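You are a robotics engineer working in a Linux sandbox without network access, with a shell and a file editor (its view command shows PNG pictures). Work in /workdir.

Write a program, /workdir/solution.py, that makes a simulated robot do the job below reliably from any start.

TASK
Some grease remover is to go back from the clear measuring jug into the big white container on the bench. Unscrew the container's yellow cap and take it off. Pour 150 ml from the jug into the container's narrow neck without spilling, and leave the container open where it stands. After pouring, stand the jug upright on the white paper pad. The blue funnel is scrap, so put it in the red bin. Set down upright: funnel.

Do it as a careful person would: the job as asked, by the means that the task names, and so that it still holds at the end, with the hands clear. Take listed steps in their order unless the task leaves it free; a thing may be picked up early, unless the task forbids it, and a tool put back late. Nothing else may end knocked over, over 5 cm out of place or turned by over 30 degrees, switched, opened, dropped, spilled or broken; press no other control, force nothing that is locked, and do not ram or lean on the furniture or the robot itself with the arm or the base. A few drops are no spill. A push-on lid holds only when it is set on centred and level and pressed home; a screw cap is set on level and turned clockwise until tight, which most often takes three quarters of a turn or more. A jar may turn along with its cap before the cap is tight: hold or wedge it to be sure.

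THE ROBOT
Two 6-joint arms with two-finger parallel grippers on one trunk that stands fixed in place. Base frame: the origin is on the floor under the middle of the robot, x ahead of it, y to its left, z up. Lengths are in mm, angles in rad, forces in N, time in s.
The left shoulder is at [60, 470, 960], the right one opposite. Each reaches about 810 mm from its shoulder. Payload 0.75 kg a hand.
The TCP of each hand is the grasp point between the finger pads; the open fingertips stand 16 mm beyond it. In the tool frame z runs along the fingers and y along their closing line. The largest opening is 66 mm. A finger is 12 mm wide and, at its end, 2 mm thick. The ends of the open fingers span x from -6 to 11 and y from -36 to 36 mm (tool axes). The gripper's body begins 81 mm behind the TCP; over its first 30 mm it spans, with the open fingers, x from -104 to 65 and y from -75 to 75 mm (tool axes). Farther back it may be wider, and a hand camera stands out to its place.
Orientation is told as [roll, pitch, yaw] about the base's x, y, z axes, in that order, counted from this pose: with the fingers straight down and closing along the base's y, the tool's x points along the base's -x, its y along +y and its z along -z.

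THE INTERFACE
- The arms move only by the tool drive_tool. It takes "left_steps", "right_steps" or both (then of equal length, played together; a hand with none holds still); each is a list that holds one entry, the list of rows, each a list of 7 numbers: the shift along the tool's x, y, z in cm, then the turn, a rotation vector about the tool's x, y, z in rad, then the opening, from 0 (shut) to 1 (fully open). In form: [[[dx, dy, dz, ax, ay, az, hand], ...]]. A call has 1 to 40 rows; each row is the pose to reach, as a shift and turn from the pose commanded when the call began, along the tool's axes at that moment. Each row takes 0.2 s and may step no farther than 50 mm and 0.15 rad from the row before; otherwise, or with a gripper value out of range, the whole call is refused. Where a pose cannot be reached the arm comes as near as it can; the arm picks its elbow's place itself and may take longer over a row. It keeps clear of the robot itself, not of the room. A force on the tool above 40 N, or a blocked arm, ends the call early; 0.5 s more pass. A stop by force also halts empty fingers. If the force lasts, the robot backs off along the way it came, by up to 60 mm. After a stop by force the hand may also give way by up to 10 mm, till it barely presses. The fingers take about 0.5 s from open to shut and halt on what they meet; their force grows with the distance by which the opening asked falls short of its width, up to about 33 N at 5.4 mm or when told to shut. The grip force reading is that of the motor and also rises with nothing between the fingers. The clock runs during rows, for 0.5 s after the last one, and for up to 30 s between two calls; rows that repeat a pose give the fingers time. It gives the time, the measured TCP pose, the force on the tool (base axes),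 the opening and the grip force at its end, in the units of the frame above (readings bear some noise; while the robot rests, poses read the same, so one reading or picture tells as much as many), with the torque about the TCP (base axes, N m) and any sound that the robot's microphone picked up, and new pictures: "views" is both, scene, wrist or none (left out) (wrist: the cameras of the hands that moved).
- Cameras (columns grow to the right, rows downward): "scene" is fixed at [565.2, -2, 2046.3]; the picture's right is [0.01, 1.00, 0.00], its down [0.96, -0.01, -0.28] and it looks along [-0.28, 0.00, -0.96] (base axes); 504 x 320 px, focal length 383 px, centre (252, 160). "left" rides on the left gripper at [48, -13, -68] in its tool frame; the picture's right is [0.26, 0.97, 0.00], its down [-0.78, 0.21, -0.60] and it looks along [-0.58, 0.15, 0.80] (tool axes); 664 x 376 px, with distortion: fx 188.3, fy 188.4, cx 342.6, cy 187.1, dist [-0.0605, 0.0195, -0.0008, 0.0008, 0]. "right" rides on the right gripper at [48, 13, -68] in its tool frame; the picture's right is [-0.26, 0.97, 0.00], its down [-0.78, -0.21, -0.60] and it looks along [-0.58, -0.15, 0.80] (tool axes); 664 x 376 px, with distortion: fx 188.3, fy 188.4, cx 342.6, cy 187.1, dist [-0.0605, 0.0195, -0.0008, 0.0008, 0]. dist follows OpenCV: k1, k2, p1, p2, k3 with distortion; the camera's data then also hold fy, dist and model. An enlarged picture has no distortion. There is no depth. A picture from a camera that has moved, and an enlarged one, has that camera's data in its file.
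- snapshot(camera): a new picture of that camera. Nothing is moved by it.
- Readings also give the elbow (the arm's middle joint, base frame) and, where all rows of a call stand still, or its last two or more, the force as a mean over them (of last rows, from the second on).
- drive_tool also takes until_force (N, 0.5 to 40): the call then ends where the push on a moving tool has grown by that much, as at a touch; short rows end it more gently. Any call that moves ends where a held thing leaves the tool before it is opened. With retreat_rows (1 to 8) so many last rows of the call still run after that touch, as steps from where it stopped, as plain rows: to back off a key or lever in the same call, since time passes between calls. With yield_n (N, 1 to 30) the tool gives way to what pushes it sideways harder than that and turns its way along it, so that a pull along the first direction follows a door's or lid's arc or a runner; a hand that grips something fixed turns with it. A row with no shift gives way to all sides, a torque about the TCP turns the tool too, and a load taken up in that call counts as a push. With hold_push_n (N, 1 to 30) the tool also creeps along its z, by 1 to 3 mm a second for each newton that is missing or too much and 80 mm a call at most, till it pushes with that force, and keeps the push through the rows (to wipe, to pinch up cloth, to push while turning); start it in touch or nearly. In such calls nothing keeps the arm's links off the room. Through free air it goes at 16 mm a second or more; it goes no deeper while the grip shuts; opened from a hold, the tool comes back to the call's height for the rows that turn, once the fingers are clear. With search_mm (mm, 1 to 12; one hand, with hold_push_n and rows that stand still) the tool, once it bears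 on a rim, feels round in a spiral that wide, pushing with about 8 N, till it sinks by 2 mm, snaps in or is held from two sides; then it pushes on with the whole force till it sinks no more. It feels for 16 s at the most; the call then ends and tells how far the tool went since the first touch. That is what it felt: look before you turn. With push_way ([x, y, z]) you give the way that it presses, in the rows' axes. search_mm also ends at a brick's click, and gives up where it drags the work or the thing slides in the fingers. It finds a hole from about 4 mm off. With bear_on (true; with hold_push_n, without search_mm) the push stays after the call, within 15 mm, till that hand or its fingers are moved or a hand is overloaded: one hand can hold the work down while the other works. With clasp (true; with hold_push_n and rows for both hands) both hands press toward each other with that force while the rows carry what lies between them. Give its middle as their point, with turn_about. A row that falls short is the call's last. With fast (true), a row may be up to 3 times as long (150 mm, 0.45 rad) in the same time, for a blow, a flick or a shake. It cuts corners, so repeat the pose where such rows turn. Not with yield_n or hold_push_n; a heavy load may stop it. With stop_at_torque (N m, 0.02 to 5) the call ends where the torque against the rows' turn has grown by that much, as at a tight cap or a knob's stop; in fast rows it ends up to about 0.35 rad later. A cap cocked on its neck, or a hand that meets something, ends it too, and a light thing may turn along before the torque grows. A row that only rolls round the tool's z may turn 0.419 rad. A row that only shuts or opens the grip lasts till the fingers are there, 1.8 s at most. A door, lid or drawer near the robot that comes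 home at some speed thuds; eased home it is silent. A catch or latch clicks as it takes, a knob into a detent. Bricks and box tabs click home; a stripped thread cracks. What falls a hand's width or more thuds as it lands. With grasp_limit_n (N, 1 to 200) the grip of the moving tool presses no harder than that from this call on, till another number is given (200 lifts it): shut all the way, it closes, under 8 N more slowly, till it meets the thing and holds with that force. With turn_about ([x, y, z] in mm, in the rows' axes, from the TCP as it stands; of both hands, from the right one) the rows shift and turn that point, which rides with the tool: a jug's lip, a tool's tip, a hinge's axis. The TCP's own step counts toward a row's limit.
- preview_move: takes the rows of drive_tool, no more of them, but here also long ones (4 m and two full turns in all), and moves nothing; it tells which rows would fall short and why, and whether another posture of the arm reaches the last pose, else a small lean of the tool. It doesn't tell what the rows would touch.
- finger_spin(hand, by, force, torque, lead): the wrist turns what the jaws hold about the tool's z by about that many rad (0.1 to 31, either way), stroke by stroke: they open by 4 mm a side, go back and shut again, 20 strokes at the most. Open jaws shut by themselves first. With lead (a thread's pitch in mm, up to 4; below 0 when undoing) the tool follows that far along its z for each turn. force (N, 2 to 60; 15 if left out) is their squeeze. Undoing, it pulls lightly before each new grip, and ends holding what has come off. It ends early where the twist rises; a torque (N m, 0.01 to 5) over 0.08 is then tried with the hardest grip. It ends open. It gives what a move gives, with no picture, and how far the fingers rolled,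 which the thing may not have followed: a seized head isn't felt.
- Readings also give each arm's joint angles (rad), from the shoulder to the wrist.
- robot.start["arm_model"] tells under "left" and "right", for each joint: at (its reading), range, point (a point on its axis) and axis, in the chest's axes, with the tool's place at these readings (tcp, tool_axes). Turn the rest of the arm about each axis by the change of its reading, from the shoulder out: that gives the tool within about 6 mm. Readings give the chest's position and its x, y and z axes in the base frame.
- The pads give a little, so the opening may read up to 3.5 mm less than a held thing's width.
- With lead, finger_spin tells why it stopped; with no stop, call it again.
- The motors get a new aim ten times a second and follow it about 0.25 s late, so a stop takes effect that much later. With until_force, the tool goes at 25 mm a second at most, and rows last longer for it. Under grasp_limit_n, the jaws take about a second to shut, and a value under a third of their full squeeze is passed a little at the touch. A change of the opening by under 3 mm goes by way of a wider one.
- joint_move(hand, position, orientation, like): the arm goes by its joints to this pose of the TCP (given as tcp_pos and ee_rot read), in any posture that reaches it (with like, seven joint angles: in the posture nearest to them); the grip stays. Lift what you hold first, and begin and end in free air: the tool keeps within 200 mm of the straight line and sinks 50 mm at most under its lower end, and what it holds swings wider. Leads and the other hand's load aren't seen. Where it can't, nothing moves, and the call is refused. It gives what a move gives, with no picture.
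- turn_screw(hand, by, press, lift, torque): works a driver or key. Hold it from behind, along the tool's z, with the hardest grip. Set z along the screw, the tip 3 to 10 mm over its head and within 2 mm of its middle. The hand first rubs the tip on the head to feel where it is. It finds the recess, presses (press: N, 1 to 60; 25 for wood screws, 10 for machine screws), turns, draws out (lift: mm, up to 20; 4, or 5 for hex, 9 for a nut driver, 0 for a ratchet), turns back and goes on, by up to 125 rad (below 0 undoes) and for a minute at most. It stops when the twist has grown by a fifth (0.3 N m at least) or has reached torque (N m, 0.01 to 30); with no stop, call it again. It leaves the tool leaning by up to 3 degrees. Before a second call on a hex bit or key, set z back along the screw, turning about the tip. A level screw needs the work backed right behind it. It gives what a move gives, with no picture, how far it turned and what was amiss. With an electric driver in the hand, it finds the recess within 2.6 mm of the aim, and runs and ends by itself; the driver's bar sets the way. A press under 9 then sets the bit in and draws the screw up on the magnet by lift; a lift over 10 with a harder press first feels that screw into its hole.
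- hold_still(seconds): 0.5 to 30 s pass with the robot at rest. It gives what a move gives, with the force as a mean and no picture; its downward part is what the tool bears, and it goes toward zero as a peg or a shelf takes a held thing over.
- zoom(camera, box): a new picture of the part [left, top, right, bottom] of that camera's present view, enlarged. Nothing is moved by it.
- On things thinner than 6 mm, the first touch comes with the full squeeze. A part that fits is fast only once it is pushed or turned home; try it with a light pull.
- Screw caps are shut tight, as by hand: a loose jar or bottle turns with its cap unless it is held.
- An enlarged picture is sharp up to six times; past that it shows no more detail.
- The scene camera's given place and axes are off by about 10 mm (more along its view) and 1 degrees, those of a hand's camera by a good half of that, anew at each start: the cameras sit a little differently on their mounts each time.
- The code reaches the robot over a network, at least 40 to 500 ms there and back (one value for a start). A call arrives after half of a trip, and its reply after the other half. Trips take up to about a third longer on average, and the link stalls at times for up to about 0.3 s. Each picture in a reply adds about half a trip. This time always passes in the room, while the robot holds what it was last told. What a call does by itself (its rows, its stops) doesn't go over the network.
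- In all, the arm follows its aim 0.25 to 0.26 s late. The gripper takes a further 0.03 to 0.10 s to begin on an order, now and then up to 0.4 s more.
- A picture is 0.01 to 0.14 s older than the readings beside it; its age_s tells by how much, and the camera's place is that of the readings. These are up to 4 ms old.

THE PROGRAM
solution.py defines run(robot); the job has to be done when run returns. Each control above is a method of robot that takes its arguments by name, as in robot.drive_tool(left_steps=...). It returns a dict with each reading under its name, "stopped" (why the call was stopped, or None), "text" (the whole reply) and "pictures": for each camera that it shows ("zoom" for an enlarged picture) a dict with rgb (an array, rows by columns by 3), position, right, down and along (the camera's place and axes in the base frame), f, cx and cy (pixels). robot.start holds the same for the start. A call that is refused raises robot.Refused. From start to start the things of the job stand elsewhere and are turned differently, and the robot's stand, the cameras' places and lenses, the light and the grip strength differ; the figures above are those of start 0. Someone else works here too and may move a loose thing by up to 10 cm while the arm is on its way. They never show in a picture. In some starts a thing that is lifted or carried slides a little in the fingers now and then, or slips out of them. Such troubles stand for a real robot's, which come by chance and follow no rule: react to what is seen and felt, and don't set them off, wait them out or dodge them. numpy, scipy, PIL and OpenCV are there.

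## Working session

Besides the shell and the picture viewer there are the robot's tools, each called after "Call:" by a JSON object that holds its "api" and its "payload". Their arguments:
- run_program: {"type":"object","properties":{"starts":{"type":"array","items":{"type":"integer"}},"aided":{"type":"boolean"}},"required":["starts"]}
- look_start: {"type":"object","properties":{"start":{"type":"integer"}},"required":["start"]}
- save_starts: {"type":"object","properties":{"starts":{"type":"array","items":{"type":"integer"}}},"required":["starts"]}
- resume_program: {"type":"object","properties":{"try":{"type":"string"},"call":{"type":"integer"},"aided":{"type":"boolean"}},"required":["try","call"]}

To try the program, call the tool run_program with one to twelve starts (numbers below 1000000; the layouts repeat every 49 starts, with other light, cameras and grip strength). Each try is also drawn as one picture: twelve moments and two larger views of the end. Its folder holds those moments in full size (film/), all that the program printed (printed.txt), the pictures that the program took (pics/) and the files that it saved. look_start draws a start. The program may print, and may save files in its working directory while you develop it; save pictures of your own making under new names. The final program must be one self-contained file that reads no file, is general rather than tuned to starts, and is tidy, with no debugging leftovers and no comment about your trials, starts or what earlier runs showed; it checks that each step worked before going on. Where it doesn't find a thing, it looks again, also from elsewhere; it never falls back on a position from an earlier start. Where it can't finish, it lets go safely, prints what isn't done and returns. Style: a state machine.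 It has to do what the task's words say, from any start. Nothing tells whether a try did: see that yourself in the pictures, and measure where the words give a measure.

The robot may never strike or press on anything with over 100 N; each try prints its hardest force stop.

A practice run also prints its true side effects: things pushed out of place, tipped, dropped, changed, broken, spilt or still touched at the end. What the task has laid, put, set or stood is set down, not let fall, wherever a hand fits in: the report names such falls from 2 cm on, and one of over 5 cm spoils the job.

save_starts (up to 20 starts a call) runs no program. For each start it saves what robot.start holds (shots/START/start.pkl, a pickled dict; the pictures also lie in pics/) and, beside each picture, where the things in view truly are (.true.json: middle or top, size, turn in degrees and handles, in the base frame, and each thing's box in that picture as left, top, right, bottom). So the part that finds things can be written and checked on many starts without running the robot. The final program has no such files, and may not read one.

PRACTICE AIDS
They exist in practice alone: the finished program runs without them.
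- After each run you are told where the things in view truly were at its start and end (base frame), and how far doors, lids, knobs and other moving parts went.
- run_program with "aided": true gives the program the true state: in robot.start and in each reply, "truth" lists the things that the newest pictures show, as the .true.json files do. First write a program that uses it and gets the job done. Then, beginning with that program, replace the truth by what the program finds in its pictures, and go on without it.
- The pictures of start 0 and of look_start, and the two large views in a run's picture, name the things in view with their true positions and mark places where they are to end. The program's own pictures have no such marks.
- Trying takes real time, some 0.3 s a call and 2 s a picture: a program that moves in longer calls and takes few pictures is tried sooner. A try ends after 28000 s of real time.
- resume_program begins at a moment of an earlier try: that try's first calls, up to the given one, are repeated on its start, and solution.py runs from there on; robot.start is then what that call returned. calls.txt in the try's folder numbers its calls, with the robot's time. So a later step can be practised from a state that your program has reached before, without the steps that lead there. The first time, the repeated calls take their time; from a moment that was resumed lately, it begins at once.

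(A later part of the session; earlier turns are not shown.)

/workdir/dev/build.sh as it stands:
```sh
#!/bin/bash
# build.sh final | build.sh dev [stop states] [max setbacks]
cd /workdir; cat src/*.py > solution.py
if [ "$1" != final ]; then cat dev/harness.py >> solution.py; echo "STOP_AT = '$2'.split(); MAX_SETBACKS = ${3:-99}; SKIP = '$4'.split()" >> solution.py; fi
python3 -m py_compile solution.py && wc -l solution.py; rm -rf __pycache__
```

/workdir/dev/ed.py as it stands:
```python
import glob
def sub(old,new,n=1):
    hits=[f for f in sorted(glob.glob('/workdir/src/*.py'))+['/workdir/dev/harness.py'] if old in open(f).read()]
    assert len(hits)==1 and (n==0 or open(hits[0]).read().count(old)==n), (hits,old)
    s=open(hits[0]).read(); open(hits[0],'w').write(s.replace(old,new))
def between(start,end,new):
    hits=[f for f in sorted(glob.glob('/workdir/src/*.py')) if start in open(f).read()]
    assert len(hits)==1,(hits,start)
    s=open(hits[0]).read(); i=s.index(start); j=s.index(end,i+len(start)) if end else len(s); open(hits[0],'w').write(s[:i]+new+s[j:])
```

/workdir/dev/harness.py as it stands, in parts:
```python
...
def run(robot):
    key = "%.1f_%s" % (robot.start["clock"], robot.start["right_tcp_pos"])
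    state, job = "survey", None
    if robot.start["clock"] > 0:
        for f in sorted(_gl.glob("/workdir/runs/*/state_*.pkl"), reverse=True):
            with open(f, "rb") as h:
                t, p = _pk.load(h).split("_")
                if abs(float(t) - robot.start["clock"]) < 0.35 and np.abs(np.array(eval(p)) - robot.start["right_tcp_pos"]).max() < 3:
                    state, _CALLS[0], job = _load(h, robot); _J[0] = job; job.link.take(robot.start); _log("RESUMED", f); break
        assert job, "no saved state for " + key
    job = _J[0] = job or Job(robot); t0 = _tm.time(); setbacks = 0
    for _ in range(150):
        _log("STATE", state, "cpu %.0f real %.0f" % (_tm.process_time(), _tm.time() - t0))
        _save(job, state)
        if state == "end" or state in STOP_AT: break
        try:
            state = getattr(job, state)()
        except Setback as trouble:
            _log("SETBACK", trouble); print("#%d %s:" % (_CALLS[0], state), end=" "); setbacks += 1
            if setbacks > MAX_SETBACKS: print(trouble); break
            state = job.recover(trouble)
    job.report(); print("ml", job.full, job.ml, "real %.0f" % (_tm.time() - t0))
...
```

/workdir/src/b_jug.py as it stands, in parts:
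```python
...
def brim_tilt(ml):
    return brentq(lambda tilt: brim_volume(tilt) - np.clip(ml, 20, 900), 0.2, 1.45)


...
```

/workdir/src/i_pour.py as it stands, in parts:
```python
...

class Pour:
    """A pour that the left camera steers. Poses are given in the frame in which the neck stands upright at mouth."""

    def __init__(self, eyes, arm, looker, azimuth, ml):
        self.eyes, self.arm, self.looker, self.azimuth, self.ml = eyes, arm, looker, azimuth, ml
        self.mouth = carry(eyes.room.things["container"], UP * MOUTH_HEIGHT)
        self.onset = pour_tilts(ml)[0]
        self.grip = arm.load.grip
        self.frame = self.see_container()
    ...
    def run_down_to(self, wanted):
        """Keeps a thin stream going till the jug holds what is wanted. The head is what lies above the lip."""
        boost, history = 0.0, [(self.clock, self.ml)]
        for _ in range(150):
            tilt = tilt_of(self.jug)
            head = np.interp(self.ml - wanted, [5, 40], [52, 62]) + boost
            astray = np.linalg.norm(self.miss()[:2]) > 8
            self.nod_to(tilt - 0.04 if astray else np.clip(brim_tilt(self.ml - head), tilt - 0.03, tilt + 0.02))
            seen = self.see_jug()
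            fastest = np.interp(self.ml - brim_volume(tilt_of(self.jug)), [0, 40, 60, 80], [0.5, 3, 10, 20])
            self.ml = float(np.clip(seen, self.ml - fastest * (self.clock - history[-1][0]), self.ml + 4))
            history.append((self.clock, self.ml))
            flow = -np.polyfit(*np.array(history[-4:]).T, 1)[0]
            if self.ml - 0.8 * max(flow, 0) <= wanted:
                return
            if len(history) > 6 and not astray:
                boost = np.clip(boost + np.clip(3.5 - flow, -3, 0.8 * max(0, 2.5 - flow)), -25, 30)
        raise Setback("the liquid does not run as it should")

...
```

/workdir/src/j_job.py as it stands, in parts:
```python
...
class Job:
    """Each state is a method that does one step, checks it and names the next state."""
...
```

View /workdir/pics/sheet.png

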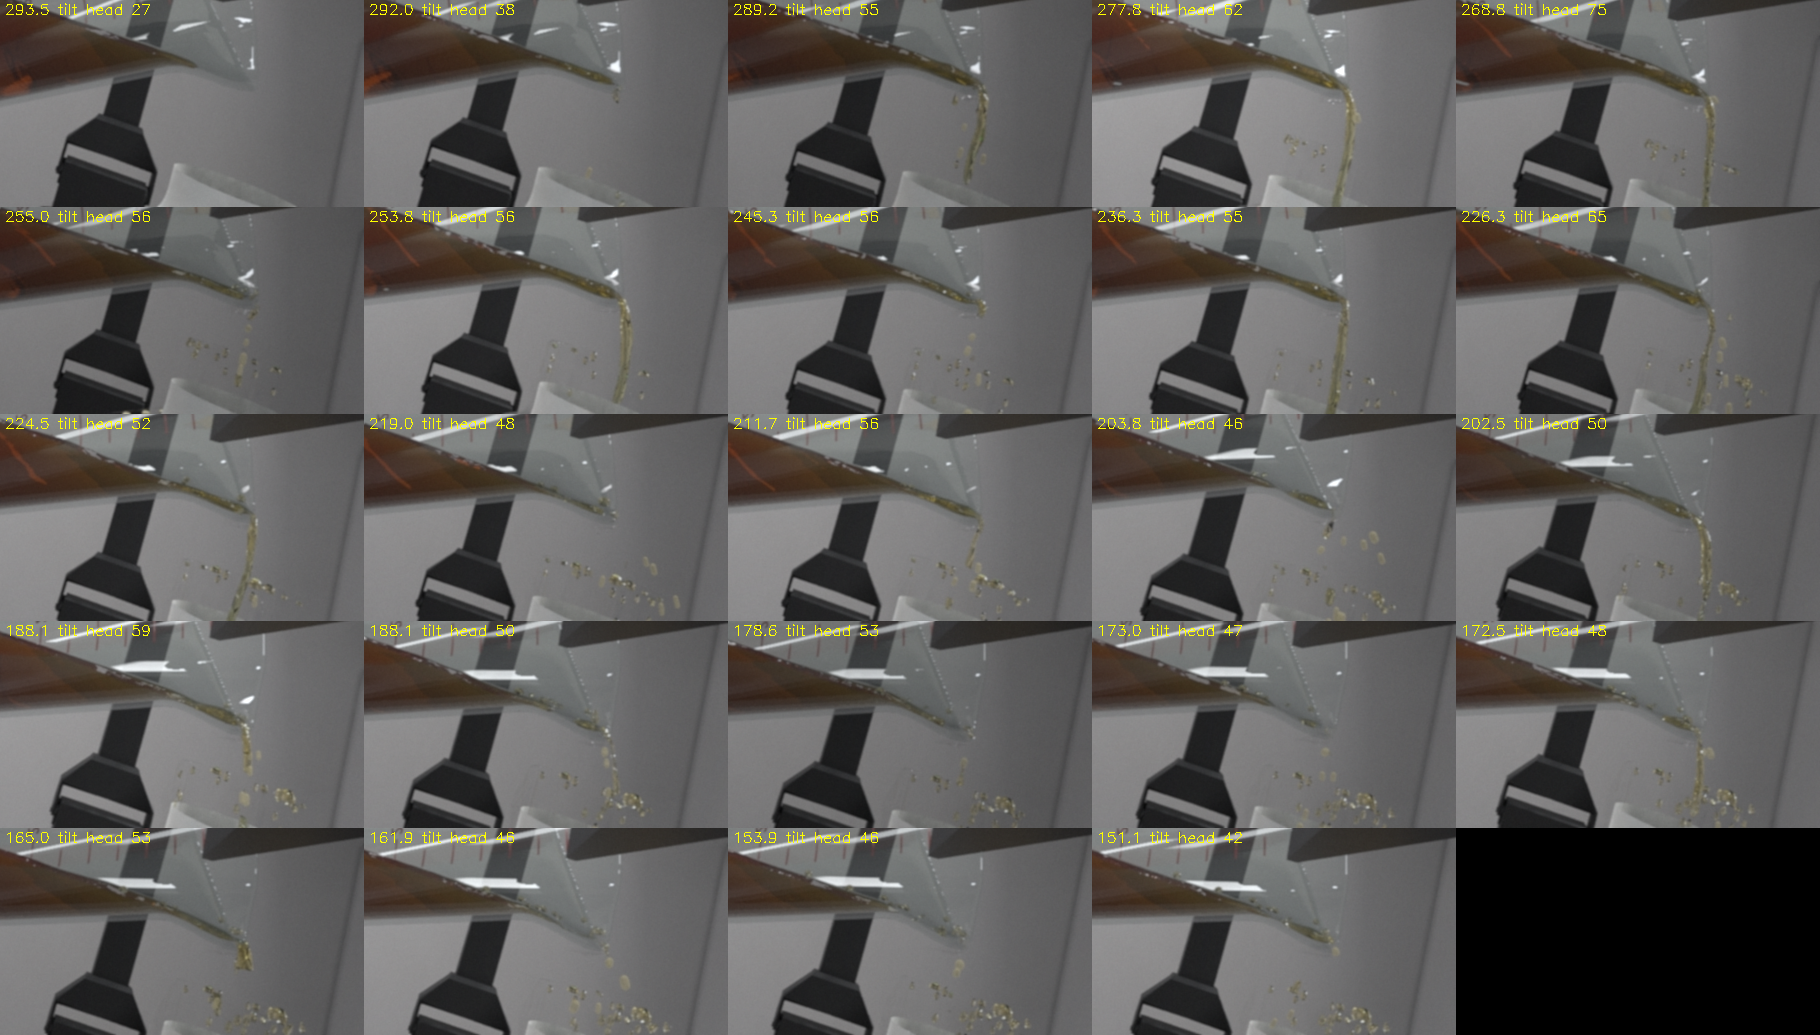

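```bash
cd /workdir; cat > /tmp/e.py <<'E'
exec(open('/workdir/dev/ed.py').read())
sub('''            head = np.interp(self.ml - wanted, [5, 40], [52, 62]) + boost
''','''            head, pace = (np.interp(self.ml - wanted, [8, 45], ends) for ends in (HEADS, FLOWS))
''')
sub('''brim_tilt(self.ml - head), tilt''','''brim_tilt(self.ml - head - boost), tilt''')
sub('''np.clip(3.5 - flow, -3, 0.8 * max(0, 2.5 - flow))''','''np.clip(pace + 1 - flow, -3, 0.8 * max(0, pace - flow))''')
sub('''class Pour:''','''HEADS, FLOWS = (54, 70), (3.0, 7.0)  # ml above the lip and ml a second, at the end of the pour and before


class Pour:''')
sub('''    job = _J[0] = job or Job(robot);''','''    global HEADS, FLOWS
    if int(robot.start["right_tcp_pos"][0] * 10 + robot.start["left_tcp_pos"][2] * 10 + .5) % 3 == 0: HEADS, FLOWS = (52, 62), (2.5, 2.5)
    print("flows", FLOWS)
    job = _J[0] = job or Job(robot);''')
E
python3 /tmp/e.py; dev/build.sh dev "" 4 ""
```

```text
2041 solution.py
```

Call:
{"api": "run_program", "payload": {"starts": [6,12,13,14,15,16,17,18,19,20,21,22], "aided": true}}

```text
start 6: the program ran to its end; ended at 452 s after 314 calls; force stops 0; side effects: none; picture: runs/035_start6/film.png
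truly, at the start (base frame, mm): grease remover container middle [283.0, -56.0, 941.0], turned -92.0 degrees; measuring jug middle [305.0, -243.0, 872.0], turned 7.0 degrees; inspection pad middle [410.0, -480.0, 804.0], turned 126.0 degrees; funnel middle [331.0, 193.0, 862.0], turned -50.0 degrees; reject bin top [467.0, -40.0, 804.0], turned 0.0 degrees; steel ring middle [607.0, 440.0, 893.0], turned -20.0 degrees; air valve middle [592.0, -500.0, 860.0], turned to 0.0 degrees (shut 0.0, open 90.0); lid middle [283.0, -56.0, 1075.0], turned -92.0 degrees
truly, at the end (base frame, mm): grease remover container middle [284.0, -57.0, 941.0], turned -89.0 degrees; measuring jug middle [414.0, -485.0, 881.0], turned -77.0 degrees; inspection pad middle [410.0, -480.0, 804.0], turned 126.0 degrees; funnel middle [462.0, -35.0, 866.0], turned -116.0 degrees; lid middle [302.0, 367.0, 811.0], turned -143.0 degrees
truly, parts that move: air valve turns from 0 (shut) to 90 (open) degrees: 0 at the start, 0 to 0 on the way, 0 at the end; height gauge lever turns from 0 (shut) to 60 (open) degrees: -0 at the start, -0 to -0 on the way, -0 at the end; tool drawer slides from 0 (shut) to 360 (open) mm: 0 at the start, 0 to 0 on the way, 0 at the end; gauge platen slides from 0 (shut) to 55 (open) mm: -0 at the start, -0 to -0 on the way, -0 at the end; reset button slides from 0 (shut) to 4 (open) mm: -0 at the start, -0 to -0 on the way, -0 at the end; height gauge zero button slides from 0 (shut) to 4 (open) mm: -0 at the start, -0 to -0 on the way, -0 at the end; emergency stop button slides from 0 (shut) to 8 (open) mm: 0 at the start, 0 to 0 on the way, 0 at the end; belt speed dial turns from 0 (shut) to 120 (open) degrees: 60 at the start, 60 to 60 on the way, 60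 at the end
flows (2.5, 2.5)
Poured 155 ml
ml 304.2813504667318 149.618116850828 real 1739

start 12: the program ran to its end; ended at 418 s after 274 calls; force stops 0; side effects: none; picture: runs/035_start12/film.png
truly, at the start (base frame, mm): grease remover container middle [360.0, 0.0, 941.0], turned 90.0 degrees; measuring jug middle [350.0, -287.0, 872.0], turned -85.0 degrees; inspection pad middle [527.0, -269.0, 804.0], turned -13.0 degrees; funnel middle [523.0, 193.0, 862.0], turned 8.0 degrees; reject bin top [515.0, -40.0, 804.0], turned 0.0 degrees; steel ring middle [657.0, 440.0, 893.0], turned -20.0 degrees
truly, at the end (base frame, mm): grease remover container middle [363.0, -2.0, 941.0], turned 92.0 degrees; measuring jug middle [537.0, -278.0, 881.0], turned -67.0 degrees; inspection pad middle [527.0, -269.0, 804.0], turned -13.0 degrees; funnel middle [517.0, -16.0, 866.0], turned -65.0 degrees; reject bin top [515.0, -40.0, 804.0], turned 0.0 degrees
truly, parts that move: height gauge lever turns from 0 (shut) to 60 (open) degrees: -0 at the start, -0 to -0 on the way, -0 at the end; gauge platen slides from 0 (shut) to 55 (open) mm: -0 at the start, -0 to -0 on the way, -0 at the end; height gauge zero button slides from 0 (shut) to 4 (open) mm: -0 at the start, -0 to -0 on the way, -0 at the end; tool drawer slides from 0 (shut) to 360 (open) mm: 0 at the start, 0 to 0 on the way, 0 at the end; air valve turns from 0 (shut) to 90 (open) degrees: 0 at the start, 0 to 0 on the way, 0 at the end; emergency stop button slides from 0 (shut) to 8 (open) mm: 0 at the start, 0 to 0 on the way, 0 at the end; belt speed dial turns from 0 (shut) to 120 (open) degrees: 60 at the start, 60 to 60 on the way, 60 at the end; reset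 button slides from 0 (shut) to 4 (open) mm: -0 at the start, -0 to -0 on the way, -0 at the end
flows (3.0, 7.0)
Poured 151 ml
ml 307.9775270888231 156.4819145524318 real 1457

start 13: the program ran to its end; ended at 653 s after 511 calls; force stops 0; side effects: none; picture: runs/035_start13/film.png
truly, at the start (base frame, mm): grease remover container middle [280.0, -12.0, 941.0], turned 94.0 degrees; measuring jug middle [282.0, -299.0, 872.0], turned -100.0 degrees; inspection pad middle [465.0, -376.0, 804.0], turned 24.0 degrees; funnel middle [306.0, 295.0, 862.0], turned 71.0 degrees; reject bin top [475.0, 10.0, 804.0], turned 0.0 degrees; steel ring middle [607.0, 490.0, 893.0], turned -20.0 degrees; air valve middle [592.0, -450.0, 860.0], turned to 0.0 degrees (shut 0.0, open 90.0)
truly, at the end (base frame, mm): grease remover container middle [282.0, -14.0, 941.0], turned 94.0 degrees; measuring jug middle [464.0, -378.0, 881.0], turned -80.0 degrees; inspection pad middle [466.0, -375.0, 804.0], turned 24.0 degrees; funnel middle [468.0, 33.0, 866.0], turned 130.0 degrees
truly, parts that move: air valve turns from 0 (shut) to 90 (open) degrees: 0 at the start, 0 to 0 on the way, 0 at the end; height gauge lever turns from 0 (shut) to 60 (open) degrees: -0 at the start, -0 to -0 on the way, -0 at the end; gauge platen slides from 0 (shut) to 55 (open) mm: -0 at the start, -0 to -0 on the way, -0 at the end; tool drawer slides from 0 (shut) to 360 (open) mm: 0 at the start, 0 to 0 on the way, 0 at the end; reset button slides from 0 (shut) to 4 (open) mm: -0 at the start, -0 to -0 on the way, -0 at the end; belt speed dial turns from 0 (shut) to 120 (open) degrees: 60 at the start, 60 to 60 on the way, 60 at the end; emergency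 stop button slides from 0 (shut) to 8 (open) mm: 0 at the start, 0 to 0 on the way, 0 at the end; gauge start button slides from 0 (shut) to 4 (open) mm: -0 at the start, -0 to -0 on the way, -0 at the end
flows (2.5, 2.5)
#285 stand_jug: Setback: the jug does not show over the pad
#405 stand_jug: Setback: the jug does not show over the pad
#454 take_funnel: Setback: the funnel is not where it was
Poured 155 ml
ml 304.87019949333285 140.56143727139454 real 2343

start 14: the program ran to its end; ended at 499 s after 271 calls; force stops 0; side effects: none; picture: runs/035_start14/film.png
truly, at the start (base frame, mm): grease remover container middle [296.0, 50.0, 941.0], turned 90.0 degrees; measuring jug middle [385.0, -238.0, 872.0], turned 147.0 degrees; inspection pad middle [434.0, -433.0, 804.0], turned -101.0 degrees; funnel middle [492.0, 264.0, 862.0], turned 106.0 degrees; reject bin top [451.0, 10.0, 804.0], turned 0.0 degrees; steel ring middle [607.0, 490.0, 893.0], turned -20.0 degrees; air valve middle [592.0, -450.0, 860.0], turned to 0.0 degrees (shut 0.0, open 90.0); lid middle [296.0, 50.0, 1075.0], turned 90.0 degrees
truly, at the end (base frame, mm): grease remover container middle [303.0, 50.0, 941.0], turned 92.0 degrees; measuring jug middle [432.0, -442.0, 881.0], turned -80.0 degrees; inspection pad middle [434.0, -433.0, 804.0], turned -100.0 degrees; funnel middle [455.0, 30.0, 866.0], turned 49.0 degrees; lid middle [306.0, -346.0, 811.0], turned 35.0 degrees
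truly, parts that move: air valve turns from 0 (shut) to 90 (open) degrees: 0 at the start, 0 to 0 on the way, 0 at the end; height gauge lever turns from 0 (shut) to 60 (open) degrees: -0 at the start, -0 to -0 on the way, -0 at the end; gauge platen slides from 0 (shut) to 55 (open) mm: -0 at the start, -0 to -0 on the way, -0 at the end; tool drawer slides from 0 (shut) to 360 (open) mm: 0 at the start, 0 to 0 on the way, 0 at the end; height gauge zero button slides from 0 (shut) to 4 (open) mm: -0 at the start, -0 to -0 on the way, -0 at the end; emergency stop button slides from 0 (shut) to 8 (open) mm: 0 at the start, 0 to 0 on the way, 0 at the end; belt speed dial turns from 0 (shut) to 120 (open) degrees: 60 at the start, 60 to 60 on the way, 60 at the end; reset button slides from 0 (shut) to 4 (open) mm: -0 at the start, -0 to -0 on the way, -0 at the end
flows (3.0, 7.0)
Poured 154 ml
ml 303.087966589523 149.16106716339758 real 1537

start 15: the program ran to its end; ended at 516 s after 268 calls; force stops 0; side effects: none; picture: runs/035_start15/film.png
truly, at the start (base frame, mm): grease remover container middle [397.0, 6.0, 941.0], turned -87.0 degrees; measuring jug middle [382.0, -248.0, 872.0], turned 98.0 degrees; inspection pad middle [594.0, -275.0, 804.0], turned 2.0 degrees; funnel middle [495.0, 328.0, 862.0], turned -99.0 degrees; reject bin top [562.0, 10.0, 804.0], turned 0.0 degrees
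truly, at the end (base frame, mm): grease remover container middle [395.0, 10.0, 941.0], turned -86.0 degrees; measuring jug middle [597.0, -290.0, 881.0], turned -101.0 degrees; inspection pad middle [594.0, -275.0, 804.0], turned 2.0 degrees; funnel middle [554.0, 31.0, 866.0], turned -116.0 degrees
truly, parts that move: air valve turns from 0 (shut) to 90 (open) degrees: 0 at the start, 0 to 0 on the way, 0 at the end; emergency stop button slides from 0 (shut) to 8 (open) mm: 0 at the start, 0 to 0 on the way, 0 at the end; belt speed dial turns from 0 (shut) to 120 (open) degrees: 60 at the start, 60 to 60 on the way, 60 at the end; reset button slides from 0 (shut) to 4 (open) mm: -0 at the start, -0 to -0 on the way, -0 at the end; height gauge lever turns from 0 (shut) to 60 (open) degrees: -0 at the start, -0 to -0 on the way, -0 at the end; mastering button slides from 0 (shut) to 4 (open) mm: -0 at the start, -0 to -0 on the way, -0 at the end; main switch turns from 0 (shut) to 90 (open) degrees: 90 at the start, 90 to 90 on the way, 90 at the end; tool drawer slides from 0 (shut) to 360 (open) mm: 0 at the start, 0 to 0 on the way, 0 at the end
flows (3.0, 7.0)
Poured 153 ml
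ml 305.1766932128917 152.45836903392566 real 1543

start 16: the program ran to its end; ended at 389 s after 251 calls; force stops 0; side effects: none; picture: runs/035_start16/film.png
truly, at the start (base frame, mm): grease remover container middle [305.0, -47.0, 941.0], turned 59.0 degrees; measuring jug middle [299.0, -243.0, 872.0], turned 0.0 degrees; inspection pad middle [505.0, -391.0, 804.0], turned 97.0 degrees; funnel middle [444.0, 204.0, 862.0], turned -86.0 degrees; reject bin top [505.0, -11.0, 804.0], turned 0.0 degrees; steel ring middle [607.0, 440.0, 893.0], turned -20.0 degrees; air valve middle [592.0, -500.0, 860.0], turned to 0.0 degrees (shut 0.0, open 90.0); lid middle [305.0, -47.0, 1075.0], turned 59.0 degrees
truly, at the end (base frame, mm): grease remover container middle [307.0, -49.0, 941.0], turned 57.0 degrees; measuring jug middle [503.0, -404.0, 881.0], turned -90.0 degrees; inspection pad middle [505.0, -391.0, 804.0], turned 97.0 degrees; funnel middle [502.0, -11.0, 866.0], turned -86.0 degrees; lid middle [356.0, -374.0, 811.0], turned -8.0 degrees
truly, parts that move: air valve turns from 0 (shut) to 90 (open) degrees: 0 at the start, 0 to 0 on the way, 0 at the end; height gauge lever turns from 0 (shut) to 60 (open) degrees: -0 at the start, -0 to -0 on the way, -0 at the end; height gauge zero button slides from 0 (shut) to 4 (open) mm: -0 at the start, -0 to -0 on the way, -0 at the end; gauge platen slides from 0 (shut) to 55 (open) mm: -0 at the start, -0 to -0 on the way, -0 at the end; tool drawer slides from 0 (shut) to 360 (open) mm: 0 at the start, 0 to 0 on the way, 0 at the end; emergency stop button slides from 0 (shut) to 8 (open) mm: 0 at the start, 0 to 0 on the way, 0 at the end; belt speed dial turns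 from 0 (shut) to 120 (open) degrees: 60 at the start, 60 to 60 on the way, 60 at the end; reset button slides from 0 (shut) to 4 (open) mm: -0 at the start, -0 to -0 on the way, -0 at the end
flows (3.0, 7.0)
Poured 157 ml
ml 304.98280135536436 148.27162203335965 real 1444

start 17: the program ran to its end; ended at 509 s after 352 calls; force stops 0; side effects: jug is still touched; picture: runs/035_start17/film.png
truly, at the start (base frame, mm): grease remover container middle [354.0, 50.0, 941.0], turned 90.0 degrees; measuring jug middle [354.0, -215.0, 872.0], turned -90.0 degrees; inspection pad middle [482.0, -442.0, 804.0], turned 159.0 degrees; funnel middle [352.0, 228.0, 862.0], turned -91.0 degrees; reject bin top [509.0, 10.0, 804.0], turned 0.0 degrees; lid middle [354.0, 50.0, 1075.0], turned 90.0 degrees; steel ring middle [657.0, 490.0, 893.0], turned -20.0 degrees
truly, at the end (base frame, mm): grease remover container middle [357.0, 49.0, 941.0], turned 90.0 degrees; measuring jug middle [420.0, -423.0, 932.0], turned -127.0 degrees; inspection pad middle [482.0, -442.0, 804.0], turned 159.0 degrees; funnel middle [352.0, 228.0, 862.0], turned -91.0 degrees; reject bin top [509.0, 10.0, 804.0], turned 0.0 degrees; air valve middle [642.0, -450.0, 860.0], turned to 0.0 degrees (shut 0.0, open 90.0); lid middle [439.0, -247.0, 811.0], turned 68.0 degrees; sponge middle [679.0, -335.0, 816.0]
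truly, parts that move: height gauge lever turns from 0 (shut) to 60 (open) degrees: -0 at the start, -0 to -0 on the way, -0 at the end; gauge platen slides from 0 (shut) to 55 (open) mm: -0 at the start, -0 to -0 on the way, -0 at the end; height gauge zero button slides from 0 (shut) to 4 (open) mm: -0 at the start, -0 to -0 on the way, -0 at the end; tool drawer slides from 0 (shut) to 360 (open) mm: 0 at the start, 0 to 0 on the way, 0 at the end; air valve turns from 0 (shut) to 90 (open) degrees: 0 at the start, 0 to 0 on the way, 0 at the end; belt speed dial turns from 0 (shut) to 120 (open) degrees: 60 at the start, 60 to 60 on the way, 60 at the end; emergency stop button slides from 0 (shut) to 8 (open) mm: 0 at the start, 0 to 0 on the way, 0 at the end; reset button slides from 0 (shut) to 4 (open) mm: -0 at the start, -0 to -0 on the way, -0 at the end
flows (2.5, 2.5)
#21 hold_container: Setback: the container is not where it was
#274 stand_jug: Setback: the jug does not show over the pad
#300 stand_jug: Setback: the jug does not show over the pad
#324 stand_jug: Setback: the jug does not show over the pad
#352 stand_jug: the jug does not show over the pad
Not done: the jug is not on the pad
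Not done: the funnel is not upright in the bin
Poured 152 ml
ml 305.6276013103802 153.35006688680667 real 1957

start 18: the program ran to its end; ended at 342 s after 178 calls; force stops 0; side effects: jug is still touched; picture: runs/035_start18/film.png
truly, at the start (base frame, mm): grease remover container middle [318.0, 40.0, 941.0], turned 74.0 degrees; measuring jug middle [384.0, -172.0, 872.0], turned -2.0 degrees; inspection pad middle [465.0, -384.0, 804.0], turned -55.0 degrees; funnel middle [365.0, 255.0, 862.0], turned 24.0 degrees; reject bin top [505.0, 39.0, 804.0], turned 0.0 degrees; steel ring middle [607.0, 490.0, 893.0], turned -20.0 degrees; air valve middle [592.0, -450.0, 860.0], turned to 0.0 degrees (shut 0.0, open 90.0); lid middle [318.0, 40.0, 1075.0], turned 74.0 degrees
truly, at the end (base frame, mm): grease remover container middle [327.0, 14.0, 941.0], turned 70.0 degrees; measuring jug middle [385.0, -168.0, 929.0], turned -5.0 degrees; inspection pad middle [465.0, -384.0, 804.0], turned -55.0 degrees; funnel middle [365.0, 255.0, 862.0], turned 24.0 degrees; reject bin top [505.0, 39.0, 804.0], turned 0.0 degrees; lid middle [327.0, 14.0, 1078.0], turned -92.0 degrees; reject bin middle [505.0, 39.0, 862.0], turned 0.0 degrees; rubber stamp middle [670.0, -66.0, 839.0], turned -90.0 degrees; nail brush middle [700.0, -181.0, 817.0], turned -88.0 degrees; height gauge lever middle [648.0, 36.0, 938.0], turned to -0.0 degrees (shut 0.0, open 60.0); tool drawer middle [403.0, -130.0, 687.0], slid to 0.0 (shut 0.0, open 360.0); sponge middle [675.0, -306.0, 816.0]; mastering button middle [775.0, -150.0, 864.0], slid to -0.0 (shut 0.0, open 4.0); gauge platen middle [650.0, 79.0, 838.0], slid to -0.0 (shut 0.0, open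 55.0); reset button middle [775.0, -205.0, 864.0], slid to -0.0 (shut 0.0, open 4.0); gauge start button middle [775.0, -95.0, 864.0], slid to -0.0 (shut 0.0, open 4.0)
truly, parts that move: air valve turns from 0 (shut) to 90 (open) degrees: 0 at the start, 0 to 0 on the way, 0 at the end; height gauge lever turns from 0 (shut) to 60 (open) degrees: -0 at the start, -0 to -0 on the way, -0 at the end; gauge platen slides from 0 (shut) to 55 (open) mm: -0 at the start, -0 to -0 on the way, -0 at the end; height gauge zero button slides from 0 (shut) to 4 (open) mm: -0 at the start, -0 to -0 on the way, -0 at the end; tool drawer slides from 0 (shut) to 360 (open) mm: 0 at the start, 0 to 0 on the way, 0 at the end; emergency stop button slides from 0 (shut) to 8 (open) mm: 0 at the start, 0 to 0 on the way, 0 at the end; belt speed dial turns from 0 (shut) to 120 (open) degrees: 60 at the start, 60 to 60 on the way, 60 at the end; reset button slides from 0 (shut) to 4 (open) mm: -0 at the start, -0 to -0 on the way, -0 at the end
flows (3.0, 7.0)
#13 hold_container: Setback: the container is not where it was
#48 unscrew_cap: Setback: the cap is not where it was
#88 unscrew_cap: Setback: the cap is not where it was
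#128 unscrew_cap: Setback: the cap is not where it was
#178 pour: the neck is not where it was
Not done: 150 ml are not poured
Not done: the jug is not on the pad
Not done: the funnel is not upright in the bin
Poured 0 ml
ml None 298.0780407624167 real 701

start 19: the program ran to its end; ended at 207 s after 92 calls; force stops 0; side effects: none; picture: runs/035_start19/film.png
truly, at the start (base frame, mm): grease remover container middle [307.0, 52.0, 941.0], turned -10.0 degrees; measuring jug middle [326.0, -275.0, 872.0], turned -94.0 degrees; inspection pad middle [526.0, -158.0, 804.0], turned -168.0 degrees; funnel middle [393.0, 319.0, 862.0], turned -36.0 degrees; reject bin top [505.0, 42.0, 804.0], turned 0.0 degrees; steel ring middle [607.0, 490.0, 893.0], turned -20.0 degrees; air valve middle [592.0, -450.0, 860.0], turned to 0.0 degrees (shut 0.0, open 90.0); lid middle [307.0, 52.0, 1075.0], turned -10.0 degrees
truly, at the end (base frame, mm): grease remover container middle [307.0, 52.0, 941.0], turned -10.0 degrees; measuring jug middle [326.0, -275.0, 872.0], turned -94.0 degrees; inspection pad middle [526.0, -158.0, 804.0], turned -168.0 degrees; funnel middle [393.0, 319.0, 862.0], turned -36.0 degrees; reject bin top [505.0, 42.0, 804.0], turned 0.0 degrees; lid middle [307.0, 52.0, 1075.0], turned -10.0 degrees; reject bin middle [505.0, 42.0, 862.0], turned 0.0 degrees; height gauge lever middle [648.0, 39.0, 938.0], turned to -0.0 degrees (shut 0.0, open 60.0); gauge platen middle [650.0, 82.0, 838.0], slid to -0.0 (shut 0.0, open 55.0); height gauge middle [670.0, 82.0, 905.0], turned -90.0 degrees; rubber stamp middle [670.0, -63.0, 839.0], turned -90.0 degrees; tool drawer middle [403.0, -130.0, 687.0], slid to 0.0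 (shut 0.0, open 360.0); height gauge zero button middle [735.0, 127.0, 839.0], slid to -0.0 (shut 0.0, open 4.0); nail brush middle [700.0, -178.0, 817.0], turned -88.0 degrees; gauge start button middle [775.0, -95.0, 864.0], slid to -0.0 (shut 0.0, open 4.0); mastering button middle [775.0, -150.0, 864.0], slid to -0.0 (shut 0.0, open 4.0)
truly, parts that move: air valve turns from 0 (shut) to 90 (open) degrees: 0 at the start, 0 to 0 on the way, 0 at the end; emergency stop button slides from 0 (shut) to 8 (open) mm: 0 at the start, 0 to 0 on the way, 0 at the end; belt speed dial turns from 0 (shut) to 120 (open) degrees: 60 at the start, 60 to 60 on the way, 60 at the end; mastering button slides from 0 (shut) to 4 (open) mm: -0 at the start, -0 to -0 on the way, -0 at the end; return chain switch turns from 0 (shut) to 60 (open) degrees: 0 at the start, 0 to 0 on the way, 0 at the end; gauge start button slides from 0 (shut) to 4 (open) mm: -0 at the start, -0 to -0 on the way, -0 at the end; height gauge lever turns from 0 (shut) to 60 (open) degrees: -0 at the start, -0 to -0 on the way, -0 at the end; main switch turns from 0 (shut) to 90 (open) degrees: 90 at the start, 90 to 90 on the way, 90 at the end
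flows (2.5, 2.5)
#16 hold_container: Setback: the container is not where it was
#35 hold_container: Setback: the container is not where it was
#54 hold_container: Setback: the container is not where it was
#73 hold_container: Setback: the container is not where it was
#92 hold_container: the container is not where it was
Not done: the cap is not off the container
Not done: 150 ml are not poured
Not done: the jug is not on the pad
Not done: the funnel is not upright in the bin
Poured 0 ml
ml None 320.0 real 387

start 20: the program ran to its end; ended at 523 s after 359 calls; force stops 1, the hardest at 50 N; side effects: none; picture: runs/035_start20/film.png
truly, at the start (base frame, mm): grease remover container middle [291.0, 50.0, 941.0], turned 90.0 degrees; measuring jug middle [291.0, -215.0, 872.0], turned -90.0 degrees; inspection pad middle [463.0, -371.0, 804.0], turned 114.0 degrees; funnel middle [285.0, 291.0, 862.0], turned -174.0 degrees; reject bin top [446.0, 10.0, 804.0], turned 0.0 degrees; steel ring middle [607.0, 490.0, 893.0], turned -20.0 degrees; air valve middle [592.0, -450.0, 860.0], turned to 0.0 degrees (shut 0.0, open 90.0); lid middle [291.0, 50.0, 1075.0], turned 90.0 degrees
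truly, at the end (base frame, mm): grease remover container middle [294.0, 48.0, 941.0], turned 92.0 degrees; measuring jug middle [466.0, -378.0, 881.0], turned -57.0 degrees; inspection pad middle [463.0, -371.0, 804.0], turned 114.0 degrees; funnel middle [448.0, 10.0, 866.0], turned -92.0 degrees; lid middle [294.0, -402.0, 811.0], turned 22.0 degrees
truly, parts that move: air valve turns from 0 (shut) to 90 (open) degrees: 0 at the start, 0 to 0 on the way, 0 at the end; height gauge lever turns from 0 (shut) to 60 (open) degrees: -0 at the start, -0 to -0 on the way, -0 at the end; gauge platen slides from 0 (shut) to 55 (open) mm: -0 at the start, -0 to -0 on the way, -0 at the end; height gauge zero button slides from 0 (shut) to 4 (open) mm: -0 at the start, -0 to -0 on the way, -0 at the end; tool drawer slides from 0 (shut) to 360 (open) mm: 0 at the start, 0 to 0 on the way, 0 at the end; gauge start button slides from 0 (shut) to 4 (open) mm: -0 at the start, -0 to -0 on the way, -0 at the end; mastering button slides from 0 (shut) to 4 (open) mm: -0 at the start, -0 to -0 on the way, -0 at the end; emergency stop button slides from 0 (shut) to 8 (open) mm: 0 at the start, 0 to 0 on the way, 0 at the end
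flows (3.0, 7.0)
#69 lay_cap: Setback: the right arm did not get through: stopped in row 1 (right hand): the force on the tool passed its limit at 50 N (the readings are from after the stop); the commanded pose is now the measured one
#289 take_funnel: Setback: the funnel was not found
#317 take_funnel: Setback: the funnel was not found
#345 take_funnel: Setback: the funnel was not found
Poured 153 ml
ml 306.4667596689938 153.14934128774226 real 1713

start 21: the program ran to its end; ended at 266 s after 121 calls; force stops 0; side effects: none; picture: runs/035_start21/film.png
truly, at the start (base frame, mm): grease remover container middle [286.0, 128.0, 941.0], turned -85.0 degrees; measuring jug middle [307.0, -150.0, 872.0], turned 126.0 degrees; inspection pad middle [537.0, -283.0, 804.0], turned -17.0 degrees; funnel middle [514.0, 289.0, 862.0], turned -49.0 degrees; reject bin top [505.0, 42.0, 804.0], turned 0.0 degrees; lid middle [286.0, 128.0, 1075.0], turned -85.0 degrees; steel ring middle [607.0, 490.0, 893.0], turned -20.0 degrees; air valve middle [592.0, -450.0, 860.0], turned to 0.0 degrees (shut 0.0, open 90.0)
truly, at the end (base frame, mm): grease remover container middle [285.0, 130.0, 941.0], turned -85.0 degrees; measuring jug middle [307.0, -150.0, 872.0], turned 126.0 degrees; inspection pad middle [537.0, -283.0, 804.0], turned -17.0 degrees; funnel middle [514.0, 289.0, 862.0], turned -49.0 degrees; reject bin top [505.0, 42.0, 804.0], turned 0.0 degrees; reject bin middle [505.0, 42.0, 862.0], turned 0.0 degrees; tool drawer middle [403.0, -130.0, 687.0], slid to 0.0 (shut 0.0, open 360.0); height gauge lever middle [648.0, 39.0, 938.0], turned to -0.0 degrees (shut 0.0, open 60.0); rubber stamp middle [670.0, -63.0, 839.0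], turned -90.0 degrees
truly, parts that move: air valve turns from 0 (shut) to 90 (open) degrees: 0 at the start, 0 to 0 on the way, 0 at the end; height gauge lever turns from 0 (shut) to 60 (open) degrees: -0 at the start, -0 to -0 on the way, -0 at the end; gauge platen slides from 0 (shut) to 55 (open) mm: -0 at the start, -0 to -0 on the way, -0 at the end; tool drawer slides from 0 (shut) to 360 (open) mm: 0 at the start, 0 to 0 on the way, 0 at the end; mastering button slides from 0 (shut) to 4 (open) mm: -0 at the start, -0 to -0 on the way, -0 at the end; gauge start button slides from 0 (shut) to 4 (open) mm: -0 at the start, -0 to -0 on the way, -0 at the end
flows (3.0, 7.0)
#80 swivel_jug: Setback: the jug is not where it was
#90 swivel_jug: Setback: the jug is not where it was
#100 swivel_jug: Setback: the jug is not where it was
#111 swivel_jug: Setback: the jug is not where it was
#121 swivel_jug: the jug is not where it was
Not done: 150 ml are not poured
Not done: the jug is not on the pad
Not done: the funnel is not upright in the bin
Poured 0 ml
ml None 320.0 real 511

start 22: the program ran to its end; ended at 299 s after 129 calls; force stops 0; side effects: none; picture: runs/035_start22/film.png
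truly, at the start (base frame, mm): grease remover container middle [329.0, 50.0, 941.0], turned 90.0 degrees; measuring jug middle [394.0, -229.0, 872.0], turned 85.0 degrees; inspection pad middle [449.0, -445.0, 804.0], turned -167.0 degrees; funnel middle [395.0, 341.0, 862.0], turned 36.0 degrees; reject bin top [484.0, 10.0, 804.0], turned 0.0 degrees; lid middle [329.0, 50.0, 1075.0], turned 90.0 degrees; steel ring middle [657.0, 490.0, 893.0], turned -20.0 degrees
truly, at the end (base frame, mm): grease remover container middle [332.0, 49.0, 941.0], turned 91.0 degrees; measuring jug middle [394.0, -229.0, 872.0], turned 85.0 degrees; inspection pad middle [449.0, -445.0, 804.0], turned -167.0 degrees; funnel middle [395.0, 341.0, 862.0], turned 36.0 degrees; reject bin top [484.0, 10.0, 804.0], turned 0.0 degrees; lid middle [342.0, -357.0, 811.0], turned -18.0 degrees; reject bin middle [484.0, 10.0, 862.0], turned 0.0 degrees; height gauge lever middle [627.0, 7.0, 938.0], turned to -0.0 degrees (shut 0.0, open 60.0); rubber stamp middle [649.0, -95.0, 839.0], turned -90.0 degrees; tool drawer middle [453.0, -130.0, 687.0], slid to 0.0 (shut 0.0, open 360.0); nail brush middle [679.0, -210.0, 817.0], turned -88.0 degrees; sponge middle [654.0, -335.0, 816.0]; gauge platen middle [629.0, 50.0, 838.0], slid to -0.0 (shut 0.0, open 55.0); height gauge middle [649.0, 50.0, 905.0], turned -90.0 degrees; air valve middle [642.0, -450.0, 860.0], turned to 0.0 degrees (shut 0.0, open 90.0); reset button middle [825.0, -205.0, 864.0], slid to -0.0 (shut 0.0, open 4.0)
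truly, parts that move: height gauge lever turns from 0 (shut) to 60 (open) degrees: -0 at the start, -0 to -0 on the way, -0 at the end; gauge platen slides from 0 (shut) to 55 (open) mm: -0 at the start, -0 to -0 on the way, -0 at the end; tool drawer slides from 0 (shut) to 360 (open) mm: 0 at the start, 0 to 0 on the way, 0 at the end; air valve turns from 0 (shut) to 90 (open) degrees: 0 at the start, 0 to 0 on the way, 0 at the end; reset button slides from 0 (shut) to 4 (open) mm: -0 at the start, -0 to -0 on the way, -0 at the end
flows (2.5, 2.5)
#89 swivel_jug: Setback: the jug is not where it was
#99 swivel_jug: Setback: the jug is not where it was
#109 swivel_jug: Setback: the jug is not where it was
#119 swivel_jug: Setback: the jug is not where it was
#129 swivel_jug: the jug is not where it was
Not done: 150 ml are not poured
Not done: the jug is not on the pad
Not done: the funnel is not upright in the bin
Poured 0 ml
ml None 320.0 real 556
```

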